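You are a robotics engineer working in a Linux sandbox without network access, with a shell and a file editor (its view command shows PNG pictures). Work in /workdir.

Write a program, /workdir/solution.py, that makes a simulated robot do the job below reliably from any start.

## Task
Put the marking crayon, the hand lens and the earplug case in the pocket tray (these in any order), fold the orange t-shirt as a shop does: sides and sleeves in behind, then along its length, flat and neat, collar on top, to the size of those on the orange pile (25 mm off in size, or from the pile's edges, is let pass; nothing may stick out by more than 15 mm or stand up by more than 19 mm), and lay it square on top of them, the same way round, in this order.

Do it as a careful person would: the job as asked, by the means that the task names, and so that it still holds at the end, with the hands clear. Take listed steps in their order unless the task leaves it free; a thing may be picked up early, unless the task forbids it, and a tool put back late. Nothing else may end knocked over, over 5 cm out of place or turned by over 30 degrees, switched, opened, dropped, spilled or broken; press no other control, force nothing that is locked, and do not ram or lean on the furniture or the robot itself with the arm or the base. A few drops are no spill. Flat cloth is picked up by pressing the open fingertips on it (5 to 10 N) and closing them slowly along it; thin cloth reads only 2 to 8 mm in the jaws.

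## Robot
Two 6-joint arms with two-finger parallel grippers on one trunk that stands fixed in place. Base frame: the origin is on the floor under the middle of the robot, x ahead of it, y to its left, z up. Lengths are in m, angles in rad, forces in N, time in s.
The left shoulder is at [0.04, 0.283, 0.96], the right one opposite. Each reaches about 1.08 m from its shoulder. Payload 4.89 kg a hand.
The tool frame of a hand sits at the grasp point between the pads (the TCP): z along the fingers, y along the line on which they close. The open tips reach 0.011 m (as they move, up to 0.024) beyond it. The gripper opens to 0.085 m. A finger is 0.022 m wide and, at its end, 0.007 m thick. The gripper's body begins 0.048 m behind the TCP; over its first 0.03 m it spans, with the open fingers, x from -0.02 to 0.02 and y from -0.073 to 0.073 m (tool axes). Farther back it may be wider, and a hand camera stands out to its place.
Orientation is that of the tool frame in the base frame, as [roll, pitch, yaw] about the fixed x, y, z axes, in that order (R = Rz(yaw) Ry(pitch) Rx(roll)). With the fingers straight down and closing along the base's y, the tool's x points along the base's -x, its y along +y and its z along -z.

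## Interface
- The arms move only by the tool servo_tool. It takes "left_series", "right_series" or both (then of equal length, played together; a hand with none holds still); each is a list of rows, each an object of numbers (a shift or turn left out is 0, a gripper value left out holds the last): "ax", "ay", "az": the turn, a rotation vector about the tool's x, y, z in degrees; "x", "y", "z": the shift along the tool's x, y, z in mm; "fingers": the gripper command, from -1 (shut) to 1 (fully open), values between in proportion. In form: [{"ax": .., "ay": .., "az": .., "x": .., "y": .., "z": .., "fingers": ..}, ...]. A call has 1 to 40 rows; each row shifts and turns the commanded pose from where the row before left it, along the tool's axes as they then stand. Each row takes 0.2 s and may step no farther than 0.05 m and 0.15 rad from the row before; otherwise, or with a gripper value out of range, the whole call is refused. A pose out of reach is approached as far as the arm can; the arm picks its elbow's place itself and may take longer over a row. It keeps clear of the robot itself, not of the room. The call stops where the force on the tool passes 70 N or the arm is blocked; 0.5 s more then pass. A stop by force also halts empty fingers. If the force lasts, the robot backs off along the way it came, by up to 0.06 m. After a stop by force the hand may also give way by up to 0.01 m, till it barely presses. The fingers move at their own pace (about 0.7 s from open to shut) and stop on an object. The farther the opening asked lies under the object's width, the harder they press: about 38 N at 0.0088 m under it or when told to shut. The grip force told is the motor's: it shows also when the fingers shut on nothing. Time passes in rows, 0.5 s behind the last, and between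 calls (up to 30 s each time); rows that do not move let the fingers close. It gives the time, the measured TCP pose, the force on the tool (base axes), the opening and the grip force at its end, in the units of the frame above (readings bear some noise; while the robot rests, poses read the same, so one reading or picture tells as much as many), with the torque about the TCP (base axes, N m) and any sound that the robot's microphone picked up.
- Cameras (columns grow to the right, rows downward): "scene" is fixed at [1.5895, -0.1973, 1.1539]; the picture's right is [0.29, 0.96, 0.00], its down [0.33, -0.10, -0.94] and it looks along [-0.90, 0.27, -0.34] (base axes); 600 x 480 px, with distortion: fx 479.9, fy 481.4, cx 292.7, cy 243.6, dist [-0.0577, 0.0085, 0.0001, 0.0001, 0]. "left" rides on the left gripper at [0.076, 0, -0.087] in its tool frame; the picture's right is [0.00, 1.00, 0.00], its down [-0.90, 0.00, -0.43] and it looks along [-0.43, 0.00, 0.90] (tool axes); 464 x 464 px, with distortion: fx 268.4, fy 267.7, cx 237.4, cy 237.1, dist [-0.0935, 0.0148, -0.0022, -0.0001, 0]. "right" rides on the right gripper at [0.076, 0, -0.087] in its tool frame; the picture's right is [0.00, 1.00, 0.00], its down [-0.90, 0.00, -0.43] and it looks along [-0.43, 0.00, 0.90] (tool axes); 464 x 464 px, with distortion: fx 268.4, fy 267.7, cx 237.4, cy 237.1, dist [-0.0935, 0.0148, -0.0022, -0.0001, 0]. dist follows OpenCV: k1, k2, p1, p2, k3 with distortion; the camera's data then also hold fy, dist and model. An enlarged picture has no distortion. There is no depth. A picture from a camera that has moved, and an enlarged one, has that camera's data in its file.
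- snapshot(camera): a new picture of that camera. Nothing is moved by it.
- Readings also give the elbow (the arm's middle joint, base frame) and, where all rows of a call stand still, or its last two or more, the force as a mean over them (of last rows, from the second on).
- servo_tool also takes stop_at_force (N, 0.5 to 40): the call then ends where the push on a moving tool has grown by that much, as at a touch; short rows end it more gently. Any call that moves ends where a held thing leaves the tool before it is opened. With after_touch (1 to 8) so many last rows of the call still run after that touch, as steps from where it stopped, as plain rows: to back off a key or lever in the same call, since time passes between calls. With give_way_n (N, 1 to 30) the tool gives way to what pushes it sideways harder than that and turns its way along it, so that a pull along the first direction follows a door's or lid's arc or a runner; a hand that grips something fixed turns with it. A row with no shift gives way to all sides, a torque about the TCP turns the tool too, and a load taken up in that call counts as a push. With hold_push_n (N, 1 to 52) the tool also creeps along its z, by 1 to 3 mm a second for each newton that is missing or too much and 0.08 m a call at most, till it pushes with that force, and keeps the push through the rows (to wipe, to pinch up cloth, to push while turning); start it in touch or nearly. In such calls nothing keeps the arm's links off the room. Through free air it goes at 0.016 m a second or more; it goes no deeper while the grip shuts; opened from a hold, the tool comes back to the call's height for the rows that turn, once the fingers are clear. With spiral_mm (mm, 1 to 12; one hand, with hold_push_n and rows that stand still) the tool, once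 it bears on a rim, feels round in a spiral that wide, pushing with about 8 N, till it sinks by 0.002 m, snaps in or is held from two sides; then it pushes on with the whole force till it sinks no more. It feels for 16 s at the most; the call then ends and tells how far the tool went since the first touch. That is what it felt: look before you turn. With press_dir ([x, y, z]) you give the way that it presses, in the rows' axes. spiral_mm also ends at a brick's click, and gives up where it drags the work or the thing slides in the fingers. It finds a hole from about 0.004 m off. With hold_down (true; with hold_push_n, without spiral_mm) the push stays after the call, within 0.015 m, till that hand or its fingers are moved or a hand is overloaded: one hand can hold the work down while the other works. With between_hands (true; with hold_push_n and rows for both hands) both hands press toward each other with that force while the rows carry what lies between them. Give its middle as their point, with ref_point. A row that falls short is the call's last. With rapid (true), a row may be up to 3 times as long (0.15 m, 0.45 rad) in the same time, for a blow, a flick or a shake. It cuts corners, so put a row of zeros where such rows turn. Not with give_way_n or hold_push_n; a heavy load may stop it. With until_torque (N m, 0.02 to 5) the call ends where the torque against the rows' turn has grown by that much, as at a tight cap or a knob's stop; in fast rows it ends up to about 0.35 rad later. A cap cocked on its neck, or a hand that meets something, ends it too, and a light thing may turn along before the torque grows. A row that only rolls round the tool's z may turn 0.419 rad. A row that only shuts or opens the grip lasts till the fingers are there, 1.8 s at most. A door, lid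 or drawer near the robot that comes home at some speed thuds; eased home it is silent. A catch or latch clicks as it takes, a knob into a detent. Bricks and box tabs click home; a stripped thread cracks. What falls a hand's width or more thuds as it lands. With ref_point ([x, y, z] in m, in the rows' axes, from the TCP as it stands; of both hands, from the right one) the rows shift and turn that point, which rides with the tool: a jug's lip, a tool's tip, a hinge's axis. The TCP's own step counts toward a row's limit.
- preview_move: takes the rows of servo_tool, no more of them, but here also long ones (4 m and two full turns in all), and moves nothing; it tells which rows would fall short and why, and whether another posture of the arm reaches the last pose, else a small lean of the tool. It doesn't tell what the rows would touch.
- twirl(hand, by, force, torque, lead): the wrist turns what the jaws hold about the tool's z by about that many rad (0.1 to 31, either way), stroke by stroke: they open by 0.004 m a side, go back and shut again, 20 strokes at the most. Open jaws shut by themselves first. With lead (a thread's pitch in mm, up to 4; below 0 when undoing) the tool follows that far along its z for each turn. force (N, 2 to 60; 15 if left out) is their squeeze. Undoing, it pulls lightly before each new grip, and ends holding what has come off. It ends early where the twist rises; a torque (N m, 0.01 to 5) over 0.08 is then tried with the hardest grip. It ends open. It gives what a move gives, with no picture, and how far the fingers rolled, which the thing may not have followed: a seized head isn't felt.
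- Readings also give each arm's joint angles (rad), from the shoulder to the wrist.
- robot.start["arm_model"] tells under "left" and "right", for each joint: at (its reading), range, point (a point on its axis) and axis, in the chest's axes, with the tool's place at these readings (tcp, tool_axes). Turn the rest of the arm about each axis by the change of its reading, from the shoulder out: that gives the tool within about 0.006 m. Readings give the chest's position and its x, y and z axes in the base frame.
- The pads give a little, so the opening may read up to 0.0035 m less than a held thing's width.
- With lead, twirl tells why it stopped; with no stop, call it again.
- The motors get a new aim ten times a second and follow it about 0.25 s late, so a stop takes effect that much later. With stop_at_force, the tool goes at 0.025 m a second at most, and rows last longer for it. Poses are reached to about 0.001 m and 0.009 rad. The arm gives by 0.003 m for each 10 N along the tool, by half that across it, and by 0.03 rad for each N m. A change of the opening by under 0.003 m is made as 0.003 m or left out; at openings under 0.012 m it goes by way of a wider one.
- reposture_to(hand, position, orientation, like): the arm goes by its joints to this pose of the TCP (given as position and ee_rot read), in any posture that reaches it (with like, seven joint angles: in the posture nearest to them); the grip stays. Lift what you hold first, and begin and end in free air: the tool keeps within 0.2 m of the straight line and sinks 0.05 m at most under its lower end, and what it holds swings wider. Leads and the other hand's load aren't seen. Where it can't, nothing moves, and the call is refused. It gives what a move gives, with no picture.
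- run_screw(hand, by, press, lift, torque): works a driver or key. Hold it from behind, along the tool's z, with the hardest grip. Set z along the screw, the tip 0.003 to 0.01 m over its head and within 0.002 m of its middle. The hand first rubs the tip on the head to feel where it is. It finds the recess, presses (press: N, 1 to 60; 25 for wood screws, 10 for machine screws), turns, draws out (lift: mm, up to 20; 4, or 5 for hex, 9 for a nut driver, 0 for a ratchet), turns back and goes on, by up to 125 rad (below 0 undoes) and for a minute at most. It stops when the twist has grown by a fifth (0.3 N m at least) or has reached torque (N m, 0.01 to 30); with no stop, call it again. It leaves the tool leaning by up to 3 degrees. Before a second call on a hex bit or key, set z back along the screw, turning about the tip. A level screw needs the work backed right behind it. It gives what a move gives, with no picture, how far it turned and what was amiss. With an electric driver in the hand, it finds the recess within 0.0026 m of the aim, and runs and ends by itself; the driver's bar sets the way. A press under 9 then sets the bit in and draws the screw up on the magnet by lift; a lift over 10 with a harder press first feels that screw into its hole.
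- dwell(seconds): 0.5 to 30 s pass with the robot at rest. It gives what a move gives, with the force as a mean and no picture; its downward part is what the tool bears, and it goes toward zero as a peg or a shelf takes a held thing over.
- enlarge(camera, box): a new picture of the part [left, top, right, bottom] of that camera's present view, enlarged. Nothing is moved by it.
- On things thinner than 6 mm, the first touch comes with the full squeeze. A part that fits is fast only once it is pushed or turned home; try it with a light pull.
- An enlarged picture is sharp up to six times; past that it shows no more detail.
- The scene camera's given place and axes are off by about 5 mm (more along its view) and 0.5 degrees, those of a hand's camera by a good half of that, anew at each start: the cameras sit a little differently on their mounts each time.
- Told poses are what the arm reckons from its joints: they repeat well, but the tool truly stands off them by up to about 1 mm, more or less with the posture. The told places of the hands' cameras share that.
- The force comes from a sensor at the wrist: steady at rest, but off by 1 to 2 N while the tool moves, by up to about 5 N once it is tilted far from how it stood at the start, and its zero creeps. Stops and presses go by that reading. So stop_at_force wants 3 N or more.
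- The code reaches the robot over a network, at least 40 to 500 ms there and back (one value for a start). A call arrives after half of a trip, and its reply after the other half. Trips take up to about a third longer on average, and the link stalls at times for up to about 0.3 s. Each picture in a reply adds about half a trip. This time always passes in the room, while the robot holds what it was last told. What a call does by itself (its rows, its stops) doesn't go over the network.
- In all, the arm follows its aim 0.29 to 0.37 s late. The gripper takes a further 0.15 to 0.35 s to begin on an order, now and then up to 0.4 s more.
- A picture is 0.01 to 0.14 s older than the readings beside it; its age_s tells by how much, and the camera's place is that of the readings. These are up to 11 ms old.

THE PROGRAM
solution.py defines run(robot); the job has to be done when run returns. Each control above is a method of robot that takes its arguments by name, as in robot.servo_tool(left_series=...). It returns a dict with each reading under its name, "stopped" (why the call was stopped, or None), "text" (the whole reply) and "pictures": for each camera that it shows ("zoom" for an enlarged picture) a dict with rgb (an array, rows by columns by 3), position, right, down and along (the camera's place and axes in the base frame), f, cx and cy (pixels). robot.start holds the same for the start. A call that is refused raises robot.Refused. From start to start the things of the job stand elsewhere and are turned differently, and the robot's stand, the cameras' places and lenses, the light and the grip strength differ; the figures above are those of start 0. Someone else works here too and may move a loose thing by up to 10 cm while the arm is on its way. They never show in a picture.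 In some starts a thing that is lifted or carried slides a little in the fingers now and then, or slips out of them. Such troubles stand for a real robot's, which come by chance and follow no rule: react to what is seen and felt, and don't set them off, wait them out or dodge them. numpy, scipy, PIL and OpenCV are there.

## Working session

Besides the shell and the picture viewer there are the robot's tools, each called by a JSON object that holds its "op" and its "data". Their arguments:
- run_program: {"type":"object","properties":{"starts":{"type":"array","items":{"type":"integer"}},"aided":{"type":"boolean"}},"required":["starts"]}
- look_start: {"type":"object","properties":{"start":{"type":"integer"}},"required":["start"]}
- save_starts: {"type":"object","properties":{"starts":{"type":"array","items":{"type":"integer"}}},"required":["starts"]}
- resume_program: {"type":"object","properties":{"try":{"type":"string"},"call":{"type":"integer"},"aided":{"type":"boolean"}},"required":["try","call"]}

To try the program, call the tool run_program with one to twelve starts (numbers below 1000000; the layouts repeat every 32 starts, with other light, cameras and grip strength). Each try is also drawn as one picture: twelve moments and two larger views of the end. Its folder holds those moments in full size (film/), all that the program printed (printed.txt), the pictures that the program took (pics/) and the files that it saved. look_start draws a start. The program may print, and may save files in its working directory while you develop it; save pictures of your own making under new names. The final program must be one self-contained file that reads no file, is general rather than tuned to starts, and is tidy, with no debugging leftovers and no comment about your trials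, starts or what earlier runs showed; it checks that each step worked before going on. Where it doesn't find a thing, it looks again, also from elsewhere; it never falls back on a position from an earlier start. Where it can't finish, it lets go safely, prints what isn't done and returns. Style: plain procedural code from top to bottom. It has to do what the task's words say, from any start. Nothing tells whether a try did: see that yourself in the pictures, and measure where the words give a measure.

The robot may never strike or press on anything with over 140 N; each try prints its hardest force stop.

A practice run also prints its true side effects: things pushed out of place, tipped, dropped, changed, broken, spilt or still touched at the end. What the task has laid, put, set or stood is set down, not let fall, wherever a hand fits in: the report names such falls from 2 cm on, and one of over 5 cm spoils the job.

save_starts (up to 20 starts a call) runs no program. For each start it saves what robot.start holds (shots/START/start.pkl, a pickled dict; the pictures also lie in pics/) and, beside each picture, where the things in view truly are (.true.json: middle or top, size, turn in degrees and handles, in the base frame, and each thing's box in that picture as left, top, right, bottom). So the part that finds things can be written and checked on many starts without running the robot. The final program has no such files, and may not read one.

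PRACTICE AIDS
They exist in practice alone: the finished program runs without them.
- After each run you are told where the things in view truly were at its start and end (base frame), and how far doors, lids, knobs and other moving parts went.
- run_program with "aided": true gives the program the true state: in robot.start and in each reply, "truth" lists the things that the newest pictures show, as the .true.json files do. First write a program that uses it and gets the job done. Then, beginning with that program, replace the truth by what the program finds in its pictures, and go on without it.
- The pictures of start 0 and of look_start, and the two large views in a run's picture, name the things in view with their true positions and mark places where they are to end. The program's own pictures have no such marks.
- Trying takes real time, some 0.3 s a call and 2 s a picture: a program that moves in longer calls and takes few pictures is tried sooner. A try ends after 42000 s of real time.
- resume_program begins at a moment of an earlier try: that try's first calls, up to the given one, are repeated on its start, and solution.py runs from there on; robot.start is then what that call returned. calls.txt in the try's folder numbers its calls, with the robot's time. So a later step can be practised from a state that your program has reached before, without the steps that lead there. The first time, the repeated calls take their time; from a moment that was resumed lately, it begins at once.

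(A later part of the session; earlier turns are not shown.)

View /workdir/tmp/s.png

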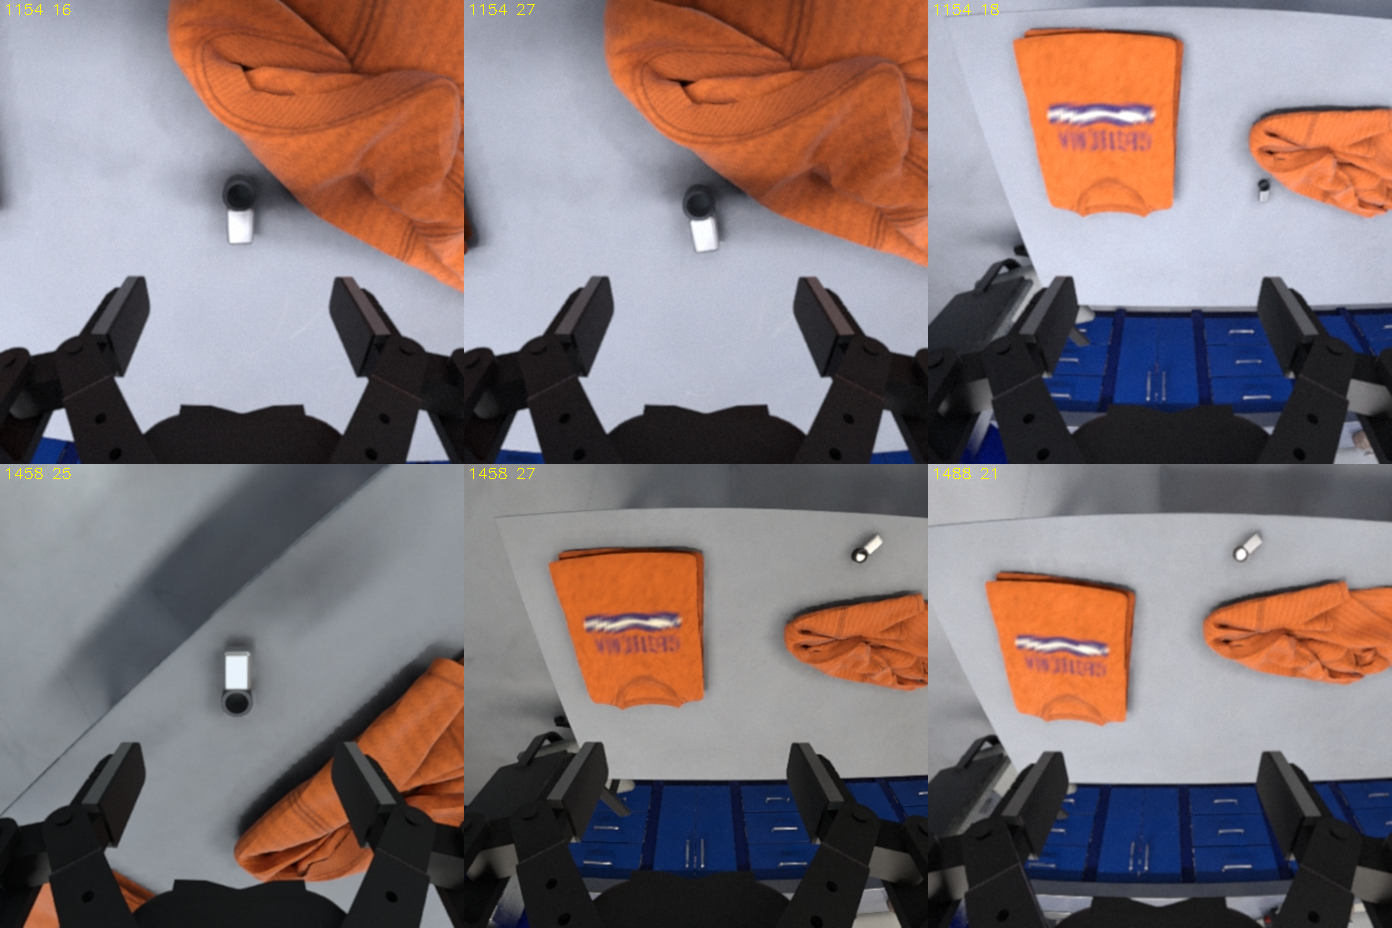

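```bash
cd /workdir; for s in 1154 1187 1220 1253 1287 1321 1354 1387 1420 1458 1488 1532; do echo "== $s $(head -1 runs/015_start$s/log.txt | cut -c1-170)"; grep -E "STEP|TROUBLE|FAIL|STOP|SHORT| stack " runs/015_start$s/log.txt | cut -c1-130 | uniq | head -12; done; python3 dev/sheet.py 015 tmp/s.png A,B,C,D all 230 8
```

```text
== 1154 [0|0.0] 0 {'cap': 4200, 'dh': 0.015, 'dwipe': 0.055, 'cwipe': 0.02, 'crise': 0.012, 'drag': 0.0, 'pat': 0.005, 'rows': (0.05, 0.0, -0.05, -0.1, -0.14)}
[2153|330.6] FAIL not all of the small things could be put in the tray l [0.501 0.598 1.08 ] F[-0.2, -1.3, -0.5] g85.3/0 | r [0.72
[2430|357.2] STEP 0 area 0.097
[3966|397.4] STEP 1 area 0.283
[4820|438.2] STEP 2 area 0.268
[5485|468.9] STEP 3 area 0.179
[6155|499.9] STEP 4 area 0.104
[7098|557.3] stack 0.0 664 {'centre': array([ 0.68787396, -0.36655707]), 'length': 0.35789276123046876, 'width': 0.278864349365234
== 1187 [0|0.0] 1 {'cap': 4200, 'dh': 0.021, 'dwipe': 0.055, 'cwipe': 0.02, 'crise': 0.012, 'drag': 0.0, 'pat': 0.005, 'rows': (0.05, 0.0, -0.05, -0.1, -0.14)}
[783|242.9] STEP 0 area 0.096
[2117|278.1] STEP 1 area 0.283
[3352|315.1] STEP 2 area 0.265
[4200|338.9] STEP 3 area 0.184
[4810|366.0] STEP 4 area 0.101
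[5990|419.2] stack 0.0 595 {'centre': array([ 0.68179083, -0.39936774]), 'length': 0.35651214599609377, 'width': 0.2782001953125, 
== 1220 [0|0.0] 2 {'cap': 4200, 'dh': 0.015, 'dwipe': 0.055, 'cwipe': 0.04, 'crise': 0.0, 'drag': 0.0, 'pat': 0.005, 'rows': (0.05, 0.0, -0.05, -0.1, -0.14)}
[504|211.2] STEP 0 area 0.098
[1934|253.1] STEP 1 area 0.283
[3283|289.4] STEP 2 area 0.273
[4152|321.3] STEP 3 area 0.183
[5044|358.6] STEP 4 area 0.099
[6249|418.4] stack 0.0 844 {'centre': array([ 0.73623694, -0.39362756]), 'length': 0.3619969482421875, 'width': 0.2827386169433594
[6950|526.8] FAIL the tray is not back in its place l [0.698 0.27  1.22 ] F[-0.6, 0.9, -0.2] g85.3/0 | r [ 0.5  -0.6   1.08] F[0.2
== 1253 [0|0.0] 3 {'cap': 4200, 'dh': 0.021, 'dwipe': 0.055, 'cwipe': 0.04, 'crise': 0.0, 'drag': 0.025, 'pat': 0.005, 'rows': (0.05, 0.0, -0.05, -0.1, -0.14)}
[360|135.9] STEP 0 area 0.097
[1558|173.7] STEP 1 area 0.291
[2735|209.1] STEP 2 area 0.276
[3745|238.8] STEP 3 area 0.186
[3745|238.8] TROUBLE the cloth lies out of reach l [0.499 0.598 1.08 ] F[0.8, -1.2, 0.1] g84.8/0 | r [0.65  0.061 1.22 ] F[-0.7, 0
[3777|249.4] STEP 3 area 0.187
[3777|249.4] TROUBLE the cloth lies out of reach l [0.499 0.598 1.08 ] F[0.2, -0.7, -1.2] g84.8/0 | r [0.651 0.061 1.215] F[-0.6, 
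[3807|259.9] STEP 3 area 0.187
[3807|259.9] TROUBLE the cloth lies out of reach l [0.5  0.6  1.08] F[0.5, -1.0, 0.5] g84.8/0 | r [0.648 0.062 1.218] F[-0.4, 0.2,
[3840|271.1] STEP 3 area 0.186
[3840|271.1] TROUBLE the cloth lies out of reach l [0.5   0.6   1.079] F[-0.3, -0.6, -0.7] g84.8/0 | r [0.653 0.058 1.219] F[-0.8,
[3872|282.9] STEP 3 area 0.187
== 1287 [0|0.0] 4 {'cap': 4200, 'dh': 0.015, 'dwipe': 0.055, 'cwipe': 0.02, 'crise': 0.012, 'drag': 0.025, 'pat': 0.01, 'rows': (0.05, 0.0, -0.05, -0.1, -0.14)}
[433|174.0] STEP 0 area 0.097
[1891|211.4] STEP 0 area 0.272
[3097|245.2] STEP 0 area 0.321
[4073|277.7] STEP 1 area 0.312
[4717|312.0] STEP 2 area 0.272
[5346|340.9] STEP 3 area 0.186
[5969|369.5] STEP 4 area 0.103
[6941|423.8] stack 0.0 725 {'centre': array([ 0.68614246, -0.38228265]), 'length': 0.35952719116210935, 'width': 0.282851226806640
[7342|518.2] FAIL the tray is not back in its place l [0.639 0.298 1.22 ] F[1.3, 0.8, -1.4] g85.1/0 | r [ 0.5   -0.6    1.081] F[0
== 1321 [0|0.0] 5 {'cap': 4200, 'dh': 0.021, 'dwipe': 0.055, 'cwipe': 0.02, 'crise': 0.012, 'drag': 0.025, 'pat': 0.01, 'rows': (0.05, 0.0, -0.05, -0.1, -0.14)}
[504|211.6] STEP 0 area 0.097
[1903|250.5] STEP 1 area 0.299
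[3428|291.8] STEP 2 area 0.272
[4209|323.9] STEP 3 area 0.195
[4944|358.9] STEP 4 area 0.109
[6222|418.1] stack 0.0 643 {'centre': array([ 0.67944977, -0.37587689]), 'length': 0.35815289306640624, 'width': 0.280340667724609
== 1354 [0|0.0] 6 {'cap': 4200, 'dh': 0.015, 'dwipe': 0.055, 'cwipe': 0.04, 'crise': 0.0, 'drag': 0.0, 'pat': 0.01, 'rows': (0.05, 0.0, -0.05, -0.1, -0.14)}
[336|133.8] STEP 0 area 0.1
[1597|171.7] STEP 1 area 0.308
[2616|203.2] STEP 2 area 0.278
[3692|231.1] STEP 3 area 0.186
[4421|261.2] STEP 4 area 0.106
[5613|315.3] stack 0.0 844 {'centre': array([ 0.69357013, -0.36520361]), 'length': 0.3627738952636719, 'width': 0.2833979187011718
== 1387 [0|0.0] 7 {'cap': 4200, 'dh': 0.021, 'dwipe': 0.055, 'cwipe': 0.04, 'crise': 0.0, 'drag': 0.0, 'pat': 0.01, 'rows': (0.05, 0.0, -0.05, -0.1, -0.14)}
[476|189.8] STEP 0 area 0.095
[1587|221.0] STEP 1 area 0.279
[2833|256.2] STEP 2 area 0.265
[3596|279.7] STEP 3 area 0.183
[4327|305.1] STEP 4 area 0.101
[5386|356.4] stack 0.0 764 {'centre': array([ 0.68470093, -0.36926102]), 'length': 0.35404104614257814, 'width': 0.276259307861328
== 1420 [0|0.0] 8 {'cap': 4200, 'dh': 0.015, 'dwipe': 0.055, 'cwipe': 0.02, 'crise': 0.012, 'drag': 0.0, 'pat': 0.005, 'rows': (0.11, 0.07, 0.03, -0.01, -0.05, -0.08, -0.11, -0.1
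[519|203.9] STEP 0 area 0.098
[2029|245.4] STEP 1 area 0.291
[3434|287.5] STEP 2 area 0.277
[4113|316.9] STEP 3 area 0.183
[4864|352.9] STEP 4 area 0.106
[6222|420.0] stack 0.0 1002 {'centre': array([ 0.69086084, -0.37381042]), 'length': 0.36113577270507813, 'width': 0.28175869750976
[7024|500.1] STOP stopped in row 5 (right hand): the held thing left the tool; the commanded pose is now the measured one l [0.501
[7024|500.1] FAIL the shirt could not be patted flat l [0.501 0.6   1.08 ] F[0.3, -0.5, 0.6] g85.0/0 | r [ 0.712 -0.636  0.847] F[
== 1458 [0|0.0] 9 {'cap': 4200, 'dh': 0.021, 'dwipe': 0.055, 'cwipe': 0.02, 'crise': 0.012, 'drag': 0.025, 'pat': 0.005, 'rows': (0.11, 0.07, 0.03, -0.01, -0.05, -0.08, -0.11, -0
[2443|373.6] FAIL not all of the small things could be put in the tray l [0.503 0.6   1.08 ] F[-1.3, 0.2, 0.8] g85.3/0 | r [ 0.757
[2714|397.8] STEP 0 area 0.097
[3739|427.8] STEP 1 area 0.277
[4550|457.2] STEP 2 area 0.266
[5221|483.8] STEP 3 area 0.186
[6059|514.9] STEP 4 area 0.104
[7089|567.8] stack 0.0 830 {'centre': array([ 0.73133813, -0.36595895]), 'length': 0.35632785034179687, 'width': 0.278330200195312
== 1488 [0|0.0] 10 {'cap': 4200, 'dh': 0.015, 'dwipe': 0.055, 'cwipe': 0.04, 'crise': 0.0, 'drag': 0.025, 'pat': 0.005, 'rows': (0.11, 0.07, 0.03, -0.01, -0.05, -0.08, -0.11, -0.
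[2771|421.0] FAIL not all of the small things could be put in the tray l [0.699 0.156 0.773] F[0.1, -0.1, 0.9] g0.0/34 | r [ 0.5  
[2936|447.2] STEP 0 area 0.1
[4291|488.5] STEP 1 area 0.241
[5156|532.4] STEP 0 area 0.271
[5156|532.4] FAIL the shirt could not be folded l [0.499 0.6   1.08 ] F[0.0, 0.1, 0.1] g85.3/0 | r [ 0.655 -0.121  1.219] F[-1.0, 
== 1532 [0|0.0] 11 {'cap': 4200, 'dh': 0.021, 'dwipe': 0.055, 'cwipe': 0.04, 'crise': 0.0, 'drag': 0.025, 'pat': 0.005, 'rows': (0.11, 0.07, 0.03, -0.01, -0.05, -0.08, -0.11, -0.
[1029|270.1] STEP 0 area 0.099
[2579|309.9] STEP 1 area 0.276
[3767|346.0] STEP 2 area 0.275
[4233|369.0] STEP 3 area 0.198
[4970|400.9] STEP 4 area 0.108
[6151|457.9] stack 0.0 669 {'centre': array([ 0.73749597, -0.43413495]), 'length': 0.3625965576171875, 'width': 0.2822528991699218
```

View /workdir/tmp/s.png

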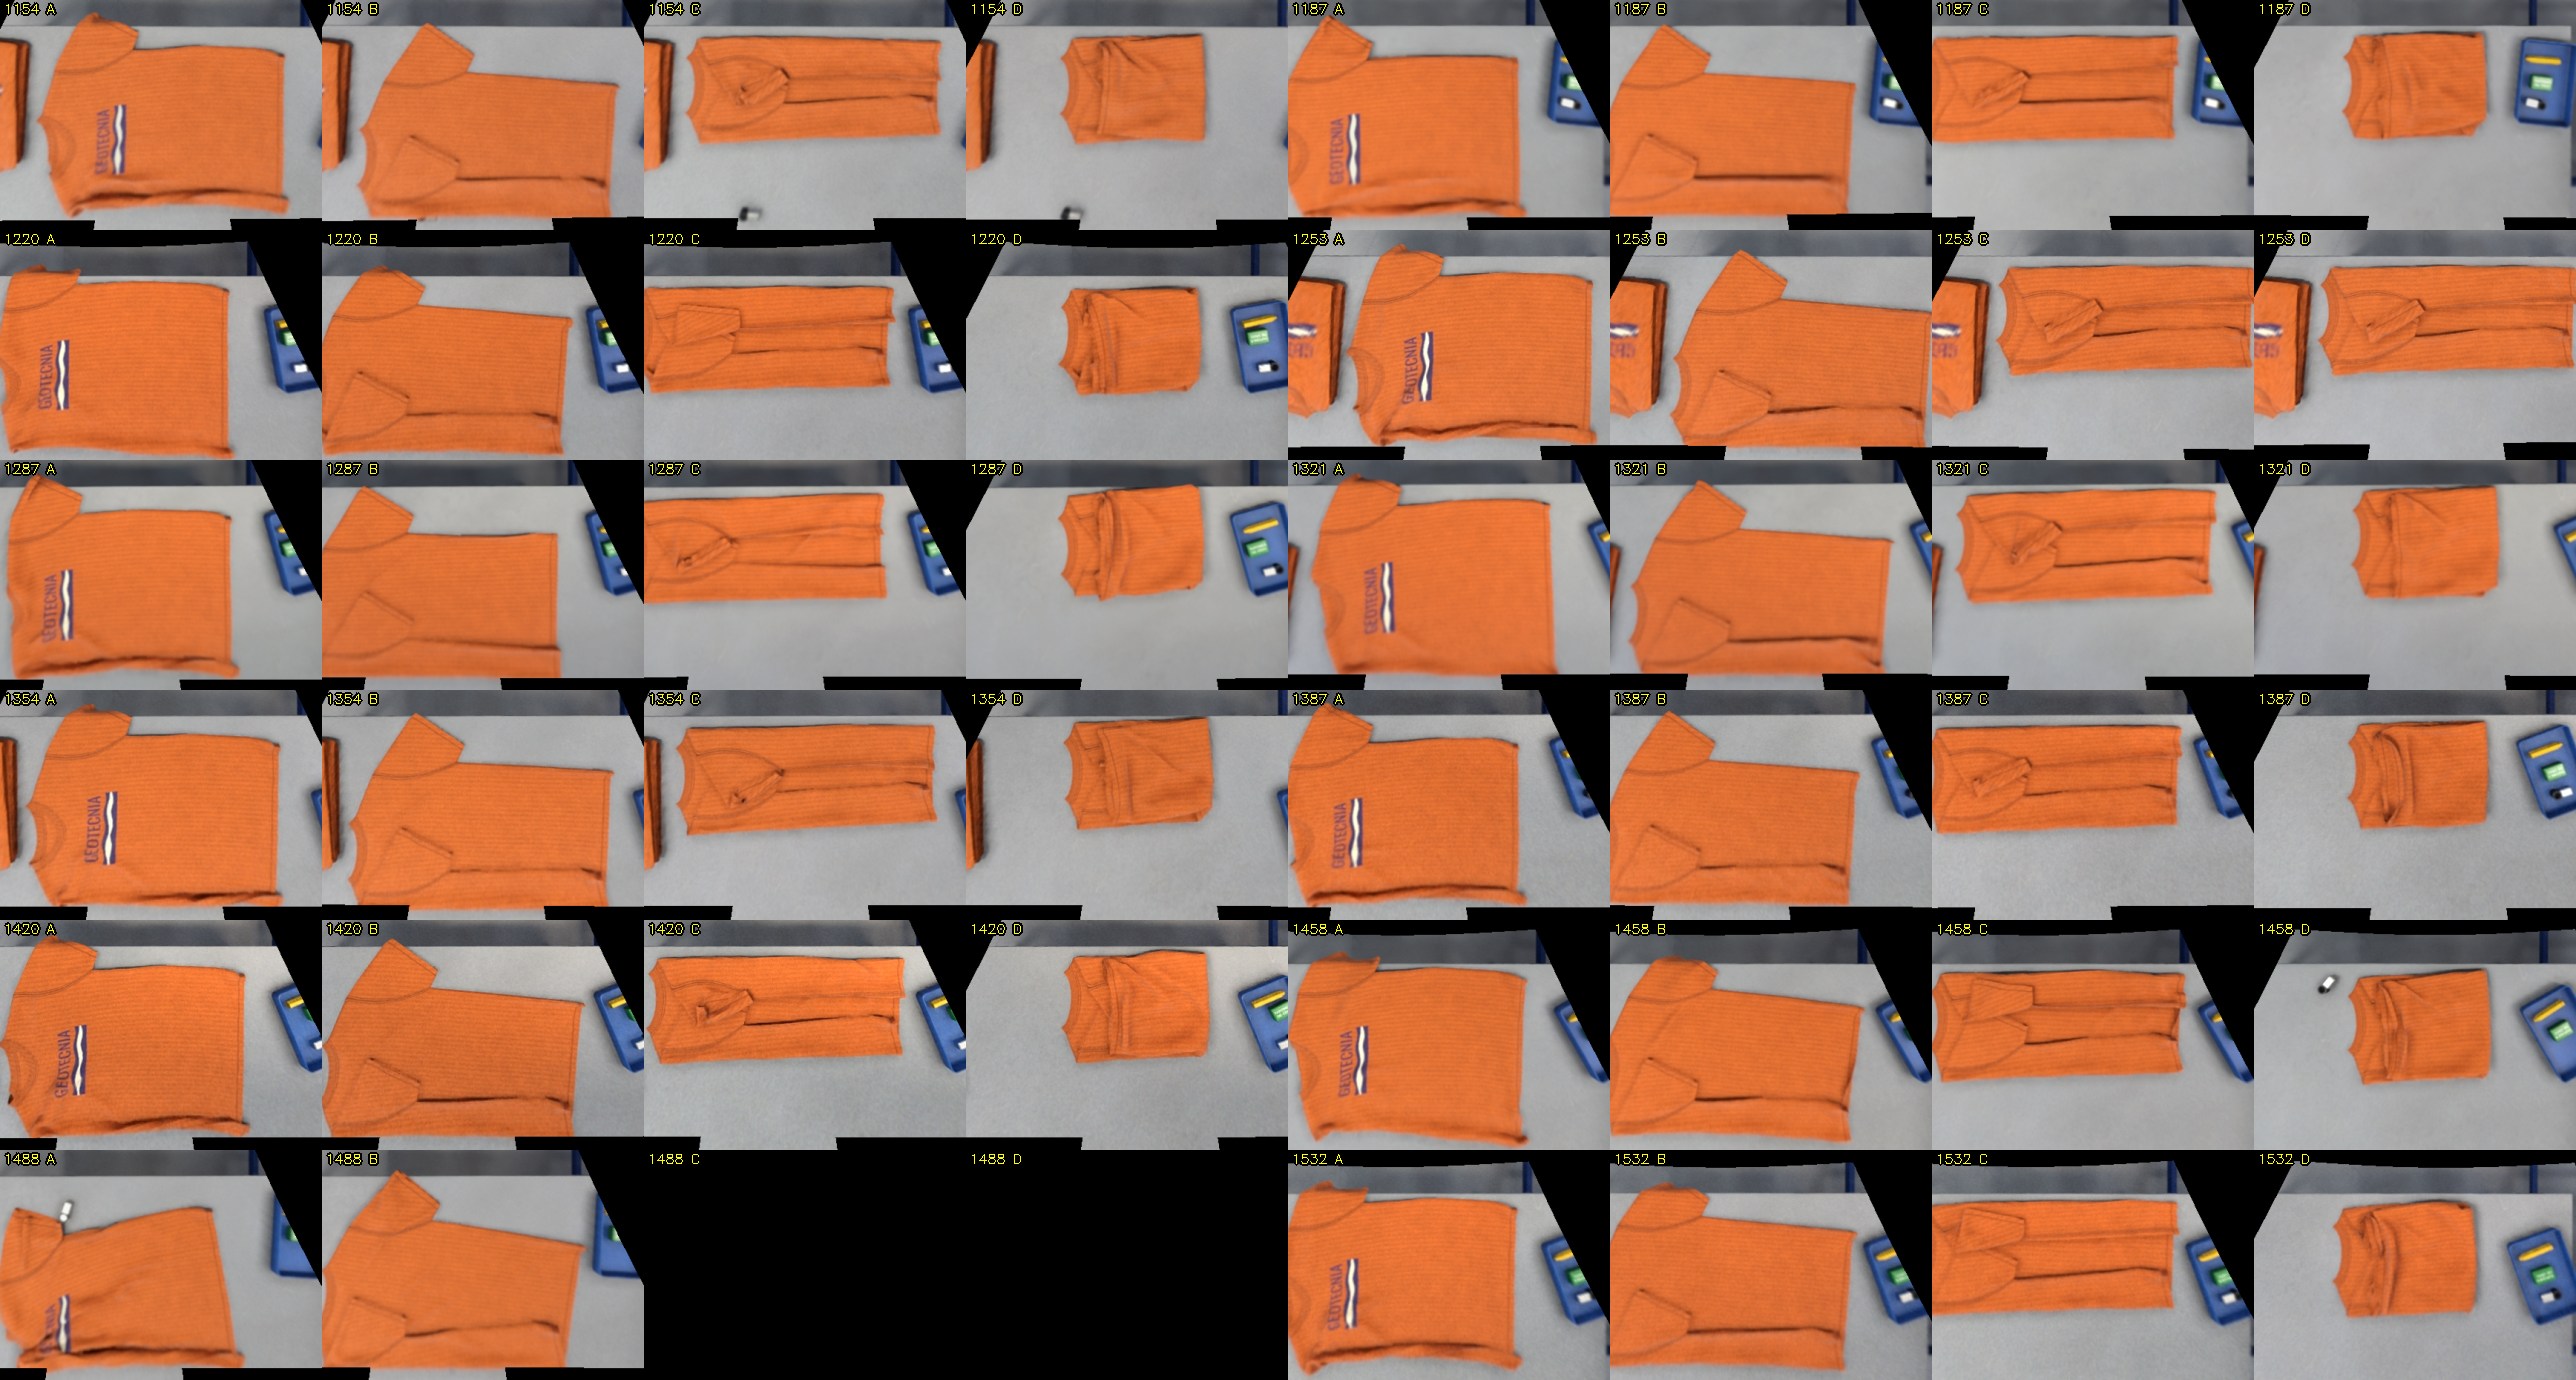

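```bash
cd /workdir; cat dev/stack.py; for s in 1154 1187 1220 1287 1321 1354 1387 1420 1458 1532; do echo "== $s"; grep -E "\] (strip|collar|hang|S1|S2|S3|push|pile) " runs/015_start$s/log.txt | sed -e 's/l \[.*g85.[0-9]\/0//' -e 's/\[\[.*\]\]//' -e "s/array//g" | sed -E 's/([0-9]\.[0-9]{3})[0-9]+/\1/g' | cut -c1-170 | awk '/strip/{n++} n>=1{print}' | tail -22; done | head -150
```

```text
"""python3 dev/stack.py RUN out.png starts tag : ortho + stereo height map of the stack, pile outline drawn"""
import sys,glob,pickle,re,cv2,numpy as np
G={}; exec(open('/workdir/src/a_base.py').read()+open('/workdir/src/b_vision.py').read(),G)
def warp(pic,X,Y,z):
    u,v,r,d=G['project'](pic,np.stack([X,Y,np.full_like(X,z)],-1))
    ok=(u>1)&(u<462)&(v>1)&(v<462)&((d<0.125)|((np.abs(r)<0.24)&(d<0.5)))
    return cv2.remap(pic['rgb'],np.float32(u),np.float32(v),cv2.INTER_CUBIC),ok
def height(p,q,X,Y,zs):
    C=[]
    for z in zs:
        (a,oa),(b,ob)=warp(p,X,Y,z),warp(q,X,Y,z)
        a,b=[np.log(i.astype(np.float32).sum(2)+10) for i in (a,b)]
        a,b=[cv2.GaussianBlur(i,(0,0),.8)-cv2.GaussianBlur(i,(0,0),4) for i in (a,b)]
        f=lambda i:cv2.GaussianBlur(i,(0,0),5)
        c=f(a*b)/np.sqrt(f(a*a)*f(b*b)+1e-10)
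        C.append(cv2.GaussianBlur(c,(0,0),3)*(oa&ob))
    C=np.array(C); return np.array(zs)[C.argmax(0)],C.max(0)
if __name__=='__main__':
    run,out,starts,tag=sys.argv[1:5]; cells=[]
    for s in starts.split(','):
        d=f'/workdir/runs/{run}_start{s}'; L=open(d+'/log.txt').read()
        l=[l for l in L.splitlines() if '] stack ' in l][0]
        m=re.search(r"\[\s*([-\d.]+)\s*,\s*([-\d.]+)\s*\]\), 'length': ([\d.]+), 'width': ([\d.]+), 'heading': ([-\d.]+)",l)
        cx,cy,ln,w,h=map(float,m.groups()); res=.001
        A,B=np.meshgrid(np.arange(-.225,.225,res),np.arange(-.185,.185,res),indexing='ij')
        P=np.array([cx,cy])+G['turned'](np.stack([A,B],-1),h); X,Y=P[...,0],P[...,1]
        fs=sorted(glob.glob(f'{d}/p*_{tag}_right.pkl'))
        if len(fs)<2: continue
        p,q=[pickle.load(open(f,'rb'))[0] for f in fs[:2]]
        Z,C=height(p,q,X,Y,np.arange(.77,.845,.002))
        (a,_),(b,_)=warp(p,X,Y,.795),warp(q,X,Y,.795); im=np.where((B<0)[...,None],a,b)[...,::-1].copy()
        hm=cv2.applyColorMap(np.uint8(np.clip((Z-.779)/.05,0,1)*255),cv2.COLORMAP_JET); hm[C<.35]=0
        for i in (im,hm):
            cv2.rectangle(i,(int(185-w*500),int(225-ln*500)),(int(185+w*500),int(225+ln*500)),(255,255,255),1)
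        ins=(np.abs(A)<.15)&(np.abs(B)<.12)&(C>.4)
        cv2.putText(im,f'{s} {tag}',(3,14),0,.5,(0,0,0),2); cv2.putText(hm,'med %.0f p90 %.0f'%tuple((np.percentile(Z[ins],[50,90])-.779)*1000),(3,14),0,.5,(255,255,255),1)
        cells.append(np.vstack([im,hm]))
    cv2.imwrite(out,np.hstack(cells))
== 1154
[5485|468.9] strip {'centre': [0.745, 0.023], 'heading': 90.366, 'length': 0.687, 'width': 0.271, 'stray': 0.012} 
[5485|468.9] strip {'centre': [0.745, 0.023], 'heading': 90.366, 'length': 0.687, 'width': 0.271, 'stray': 0.012} 
[5928|488.7] collar -0.468 -0.514 -0.143 0.139 [0.746 0.348]
[6155|499.9] strip {'centre': [0.748, 0.015], 'heading': 91.788, 'length': 0.39, 'width': 0.28, 'stray': 0.005} 
[6155|499.9] strip {'centre': [0.748, 0.015], 'heading': 91.788, 'length': 0.39, 'width': 0.28, 'stray': 0.005} 
[6161|503.7] pile {'centre': ([ 0.786, -0.506]), 'length': 0.358, 'width': 0.277, 'heading': -1.709}
[6191|517.1] pile {'centre': ([ 0.687, -0.366]), 'length': 0.357, 'width': 0.278, 'heading': -2.181}
[6199|520.1] strip {'centre': [0.746, 0.015], 'heading': 91.861, 'length': 0.387, 'width': 0.277, 'stray': 0.005} 
[6479|534.3] hang 0.256 0.387 0.131
[7106|562.8] S1  | r [ 0.659 -0.299  1.079] F[0.2, -0.7, -0.2] g84.9/0  [0.772, -0.36, 0.805] 0.846
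[7110|565.7] pile {'centre': ([ 0.680, -0.367]), 'length': 0.356, 'width': 0.290, 'heading': 1.507}
[7110|565.7] push [ 0.111 -0.13 ]
[7169|580.0] pile {'centre': ([ 0.703, -0.511]), 'length': 0.357, 'width': 0.290, 'heading': 1.684}
[7169|580.0] push [0.082 0.013]
[7220|593.2] pile {'centre': ([ 0.789, -0.513]), 'length': 0.366, 'width': 0.286, 'heading': 0.0}
[7228|597.7] S2  | r [ 0.759 -0.442  1.08 ] F[-0.3, -0.3, -1.1] g84.9/0  [0.91, -0.492, 0.816] 0.825
[7458|626.5] S3  | r [ 0.758 -0.442  1.079] F[-1.1, -0.7, -0.7] g70.1/0  [0.912, -0.491, 0.814] 0.826
== 1187
[4200|338.9] strip {'centre': [0.747, -0.123], 'heading': 90.521, 'length': 0.679, 'width': 0.275, 'stray': 0.005} 
[4200|338.9] strip {'centre': [0.747, -0.123], 'heading': 90.521, 'length': 0.679, 'width': 0.275, 'stray': 0.005} 
[4603|357.0] collar -0.35 -0.385 -0.132 0.144 [0.745 0.198]
[4810|366.0] strip {'centre': [0.74, -0.003], 'heading': 91.623, 'length': 0.387, 'width': 0.276, 'stray': 0.004} 
[4810|366.0] strip {'centre': [0.74, -0.003], 'heading': 91.623, 'length': 0.387, 'width': 0.276, 'stray': 0.004} 
[4815|368.6] pile {'centre': ([ 0.819, -0.702]), 'length': 0.358, 'width': 0.277, 'heading': -7.338}
[4853|382.7] pile {'centre': ([ 0.681, -0.399]), 'length': 0.356, 'width': 0.278, 'heading': -7.009}
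[4860|385.2] strip {'centre': [0.738, -0.003], 'heading': 91.786, 'length': 0.383, 'width': 0.274, 'stray': 0.003} 
[5166|397.8] hang 0.252 0.383 0.131
[6000|423.6] S1   [0.829, -0.402, 0.799] 0.824
[6005|425.8] pile {'centre': ([ 0.677, -0.399]), 'length': 0.357, 'width': 0.290, 'heading': -3.391}
[6005|425.8] push [ 0.181 -0.276]
[6134|439.8] pile {'centre': ([ 0.692, -0.697]), 'length': 0.356, 'width': 0.290, 'heading': -5.355}
[6134|439.8] push [0.125 0.017]
[6207|451.9] pile {'centre': ([ 0.814, -0.702]), 'length': 0.358, 'width': 0.289, 'heading': -4.763}
[6216|456.2] S2   [0.964, -0.7, 0.798] 0.824
[6659|482.4] S3 l [0.5   0.601 1.08 ] F[0.2, -0.4, 0.3] g84.7/0 | r [ 0.784 -0.632  1.079] F[0.4, -0.7, -0.5] g69.9/0  [0.965, -0.701, 0.797] 0.823
== 1220
[4152|321.3] strip {'centre': [0.8, -0.121], 'heading': 90.651, 'length': 0.687, 'width': 0.273, 'stray': 0.009} 
[4152|321.3] strip {'centre': [0.8, -0.121], 'heading': 90.651, 'length': 0.687, 'width': 0.273, 'stray': 0.009} 
[4743|346.4] collar -0.35 -0.395 -0.162 0.132 [0.797 0.204]
[5044|358.6] strip {'centre': [0.808, 0.007], 'heading': 91.714, 'length': 0.385, 'width': 0.28, 'stray': 0.004} 
[5044|358.6] strip {'centre': [0.808, 0.007], 'heading': 91.714, 'length': 0.385, 'width': 0.28, 'stray': 0.004} 
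[5052|363.4] pile {'centre': ([ 0.903, -0.695]), 'length': 0.362, 'width': 0.281, 'heading': 7.338}
[5092|378.9] pile {'centre': ([ 0.736, -0.393]), 'length': 0.361, 'width': 0.282, 'heading': 6.963}
[5100|381.6] strip {'centre': [0.807, 0.008], 'heading': 91.782, 'length': 0.38, 'width': 0.278, 'stray': 0.005} 
[5496|396.0] hang 0.263 0.38 0.118
[6260|423.9] S1   [0.895, -0.349, 0.787] 0.825
[6265|426.6] pile {'centre': ([ 0.743, -0.391]), 'length': 0.373, 'width': 0.294, 'heading': 4.398}
[6265|426.6] push [ 0.122 -0.321]
[6420|442.7] pile {'centre': ([ 0.848, -0.707]), 'length': 0.370, 'width': 0.292, 'heading': 5.710}
[6420|442.7] push [0.056 0.006]
[6477|455.1] pile {'centre': ([ 0.913, -0.695]), 'length': 0.372, 'width': 0.293, 'heading': 6.146}
[6491|460.0] S2   [1.064, -0.648, 0.786] 0.825
[6876|488.9] S3 l [0.499 0.6   1.08 ] F[-0.7, 0.5, -0.4] g84.8/0 | r [ 0.84  -0.625  1.079] F[0.0, 0.8, -0.8] g70.5/0  [1.065, -0.647, 0.785] 0.824
== 1287
[5346|340.9] strip {'centre': [0.748, -0.132], 'heading': 91.539, 'length': 0.685, 'width': 0.276, 'stray': 0.003} 
[5346|340.9] strip {'centre': [0.748, -0.132], 'heading': 91.539, 'length': 0.685, 'width': 0.276, 'stray': 0.003} 
[5740|360.0] collar -0.334 -0.375 -0.13 0.146 [0.74  0.193]
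[5969|369.5] strip {'centre': [0.731, 0.012], 'heading': 95.262, 'length': 0.391, 'width': 0.284, 'stray': 0.011} 
[5969|369.5] strip {'centre': [0.731, 0.012], 'heading': 95.262, 'length': 0.391, 'width': 0.284, 'stray': 0.011} 
[5974|372.1] pile {'centre': ([ 0.822, -0.687]), 'length': 0.359, 'width': 0.279, 'heading': 3.012}
[6014|387.5] pile {'centre': ([ 0.686, -0.382]), 'length': 0.359, 'width': 0.282, 'heading': 6.661}
[6022|390.2] strip {'centre': [0.729, 0.012], 'heading': 95.142, 'length': 0.387, 'width': 0.281, 'stray': 0.01} 
[6318|403.2] hang 0.254 0.387 0.133
[6948|426.7] S1  | r [ 0.655 -0.312  1.082] F[0.0, -0.3, 0.1] g84.8/0  [0.852, -0.344, 0.781] 0.825
[6952|429.0] pile {'centre': ([ 0.690, -0.383]), 'length': 0.364, 'width': 0.300, 'heading': 7.352}
[6952|429.0] push [ 0.119 -0.306]
[7050|443.7] pile {'centre': ([ 0.758, -0.694]), 'length': 0.363, 'width': 0.297, 'heading': 5.247}
[7050|443.7] push [0.066 0.008]
[7098|455.2] pile {'centre': ([ 0.823, -0.683]), 'length': 0.364, 'width': 0.296, 'heading': 6.009}
[7106|459.8] S2  | r [ 0.794 -0.614  1.08 ] F[0.0, 0.3, 0.1] g84.8/0  [0.988, -0.651, 0.781] 0.825
[7294|486.5] S3  | r [ 0.794 -0.616  1.079] F[0.4, 0.2, 0.2] g70.1/0  [0.989, -0.651, 0.781] 0.811
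== 1321
[4209|323.9] strip {'centre': [0.739, -0.027], 'heading': 91.566, 'length': 0.689, 'width': 0.289, 'stray': 0.007} 
[4209|323.9] strip {'centre': [0.739, -0.027], 'heading': 91.566, 'length': 0.689, 'width': 0.289, 'stray': 0.007} 
[4666|346.0] collar -0.419 -0.464 -0.141 0.149 [0.73  0.299]
[4944|358.9] strip {'centre': [0.732, 0.028], 'heading': 91.32, 'length': 0.398, 'width': 0.292, 'stray': 0.008} 
[4944|358.9] strip {'centre': [0.732, 0.028], 'heading': 91.32, 'length': 0.398, 'width': 0.292, 'stray': 0.008} 
[4949|362.5] pile {'centre': ([ 0.883, -0.572]), 'length': 0.360, 'width': 0.279, 'heading': -8.194}
[4990|378.7] pile {'centre': ([ 0.679, -0.375]), 'length': 0.358, 'width': 0.280, 'heading': -8.383}
[4998|381.2] strip {'centre': [0.73, 0.028], 'heading': 91.391, 'length': 0.394, 'width': 0.289, 'stray': 0.012} 
[5360|395.2] hang 0.254 0.394 0.14
[6232|423.1] S1  | r [ 0.648 -0.304  1.081] F[-0.5, -0.5, 0.3] g84.8/0  [0.787, -0.382, 0.813] 0.832
[6237|425.9] pile {'centre': ([ 0.690, -0.377]), 'length': 0.374, 'width': 0.307, 'heading': -7.431}
[6237|425.9] push [ 0.218 -0.159]
[6336|441.4] pile {'centre': ([ 0.691, -0.540]), 'length': 0.370, 'width': 0.305, 'heading': -5.440}
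[6336|441.4] push [0.192 0.001]
[6443|456.6] pile {'centre': ([ 0.880, -0.563]), 'length': 0.372, 'width': 0.303, 'heading': -3.094}
[6455|461.1] S2  | r [ 0.84  -0.495  1.08 ] F[-0.8, -1.1, 0.3] g84.8/0  [0.982, -0.567, 0.813] 0.827
[6838|491.4] S3  | r [ 0.84  -0.494  1.08 ] F[-0.8, -0.8, 0.1] g69.9/0  [0.985, -0.566, 0.814] 0.823
== 1354
[3692|231.1] strip {'centre': [0.743, 0.001], 'heading': 91.979, 'length': 0.695, 'width': 0.275, 'stray': 0.011} 
[3692|231.1] strip {'centre': [0.743, 0.001], 'heading': 91.979, 'length': 0.695, 'width': 0.275, 'stray': 0.011} 
[4203|250.6] collar -0.451 -0.497 -0.134 0.155 [0.735 0.331]
[4421|261.2] strip {'centre': [0.732, 0.03], 'heading': 93.225, 'length': 0.4, 'width': 0.28, 'stray': 0.005} 
[4421|261.2] strip {'centre': [0.732, 0.03], 'heading': 93.225, 'length': 0.4, 'width': 0.28, 'stray': 0.005} 
[4427|264.7] pile {'centre': ([ 0.814, -0.525]), 'length': 0.366, 'width': 0.283, 'heading': 2.436}
[4462|278.3] pile {'centre': ([ 0.693, -0.365]), 'length': 0.362, 'width': 0.283, 'heading': 0.902}
[4470|281.2] strip {'centre': [0.73, 0.03], 'heading': 93.384, 'length': 0.397, 'width': 0.277, 'stray': 0.007} 
[4856|295.1] hang 0.257 0.397 0.14
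[5622|318.7] S1   [0.773, -0.342, 0.805] 0.85
[5626|320.3] pile {'centre': ([ 0.689, -0.356]), 'length': 0.355, 'width': 0.288, 'heading': 0.481}
[5626|320.3] push [ 0.119 -0.173]
[5748|333.4] pile {'centre': ([ 0.731, -0.523]), 'length': 0.355, 'width': 0.288, 'heading': 3.433}
[5748|333.4] push [ 0.083 -0.005]
[5829|344.9] pile {'centre': ([ 0.808, -0.518]), 'length': 0.357, 'width': 0.288, 'heading': 5.147}
[5838|348.8] S2   [0.89, -0.498, 0.805] 0.85
[6233|376.6] S3  | r [ 0.779 -0.45   1.08 ] F[-0.4, 0.1, 0.0] g70.5/0  [0.92, -0.502, 0.818] 0.826
== 1387
[3596|279.7] strip {'centre': [0.745, -0.111], 'heading': 91.368, 'length': 0.68, 'width': 0.277, 'stray': 0.009} 
[3596|279.7] strip {'centre': [0.745, -0.111], 'heading': 91.368, 'length': 0.68, 'width': 0.277, 'stray': 0.009} 
[4102|296.1] collar -0.355 -0.384 -0.13 0.142 [0.738 0.211]
[4327|305.1] strip {'centre': [0.737, 0.008], 'heading': 91.353, 'length': 0.378, 'width': 0.281, 'stray': 0.004} 
[4327|305.1] strip {'centre': [0.737, 0.008], 'heading': 91.353, 'length': 0.378, 'width': 0.281, 'stray': 0.004} 
[4333|308.5] pile {'centre': ([ 0.790, -0.652]), 'length': 0.355, 'width': 0.275, 'heading': 1.245}
[4370|321.9] pile {'centre': ([ 0.684, -0.369]), 'length': 0.354, 'width': 0.276, 'heading': -1.397}
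[4377|324.4] strip {'centre': [0.735, 0.008], 'heading': 91.292, 'length': 0.374, 'width': 0.277, 'stray': 0.004} 
[4689|336.9] hang 0.262 0.374 0.112
[5395|360.0] S1   [0.858, -0.365, 0.781] 0.818
[5399|362.2] pile {'centre': ([ 0.688, -0.367]), 'length': 0.360, 'width': 0.288, 'heading': -3.751}
[5399|362.2] push [ 0.104 -0.284]
[5542|376.9] pile {'centre': ([ 0.754, -0.661]), 'length': 0.359, 'width': 0.284, 'heading': -0.603}
[5542|376.9] push [0.04 0.01]
[5603|388.5] pile {'centre': ([ 0.796, -0.657]), 'length': 0.361, 'width': 0.284, 'heading': -0.690}
[5611|391.1] S2   [0.967, -0.645, 0.781] 0.818
[6021|418.2] S3  | r [ 0.767 -0.586  1.081] F[-1.2, -0.1, 0.1] g70.3/0  [0.967, -0.645, 0.781] 0.81
== 1420
[4113|316.9] strip {'centre': [0.745, -0.078], 'heading': 90.896, 'length': 0.697, 'width': 0.275, 'stray': 0.012} 
[4113|316.9] strip {'centre': [0.745, -0.078], 'heading': 90.896, 'length': 0.697, 'width': 0.275, 'stray': 0.012} 
[4514|338.7] collar -0.376 -0.421 -0.199 0.139 [0.741 0.252]
[4864|352.9] strip {'centre': [0.743, 0.021], 'heading': 93.164, 'length': 0.4, 'width': 0.284, 'stray': 0.006} 
[4864|352.9] strip {'centre': [0.743, 0.021], 'heading': 93.164, 'length': 0.4, 'width': 0.284, 'stray': 0.006} 
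[4871|357.9] pile {'centre': ([ 0.853, -0.611]), 'length': 0.362, 'width': 0.281, 'heading': 5.420}
[4918|375.1] pile {'centre': ([ 0.690, -0.373]), 'length': 0.361, 'width': 0.281, 'heading': 4.289}
[4927|378.8] strip {'centre': [0.741, 0.021], 'heading': 93.352, 'length': 0.396, 'width': 0.28, 'stray': 0.007} 
[5357|396.9] hang 0.257 0.396 0.139
[6235|426.9] S1   [0.821, -0.328, 0.801] 0.843
[6240|429.8] pile {'centre': ([ 0.682, -0.373]), 'length': 0.364, 'width': 0.301, 'heading': 10.508}
[6240|429.8] push [ 0.151 -0.231]
[6362|446.4] pile {'centre': ([ 0.745 , -0.605]), 'length': 0.365, 'width': 0.300, 'heading': 11.659}
[6362|446.4] push [0.106 0.006]
[6452|460.9] pile {'centre': ([ 0.841, -0.590 ]), 'length': 0.363, 'width': 0.299, 'heading': 12.925}
[6464|465.4] S2   [0.978, -0.538, 0.8] 0.842
== 1458
[5221|483.8] strip {'centre': [0.789, -0.104], 'heading': 90.955, 'length': 0.678, 'width': 0.28, 'stray': 0.01} 
[5221|483.8] strip {'centre': [0.789, -0.104], 'heading': 90.955, 'length': 0.678, 'width': 0.28, 'stray': 0.01} 
[5823|505.6] collar -0.354 -0.39 -0.157 0.133 [0.788 0.217]
[6059|514.9] strip {'centre': [0.798, 0.01], 'heading': 93.148, 'length': 0.386, 'width': 0.286, 'stray': 0.003} 
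[6059|514.9] strip {'centre': [0.798, 0.01], 'heading': 93.148, 'length': 0.386, 'width': 0.286, 'stray': 0.003} 
[6065|518.4] pile {'centre': ([ 0.865, -0.681]), 'length': 0.358, 'width': 0.277, 'heading': 1.311}
```

```bash
cd /workdir; python3 dev/stack.py 015 tmp/s1.png 1154,1187,1220,1287,1321 S1;  python3 dev/stack.py 015 tmp/s2.png 1354,1387,1420,1458,1532 S1; python3 -c "
import cv2,numpy as np
cv2.imwrite('tmp/s.png',np.vstack([cv2.imread('tmp/s1.png'),cv2.imread('tmp/s2.png')]))"
```

```text
(no output)
```

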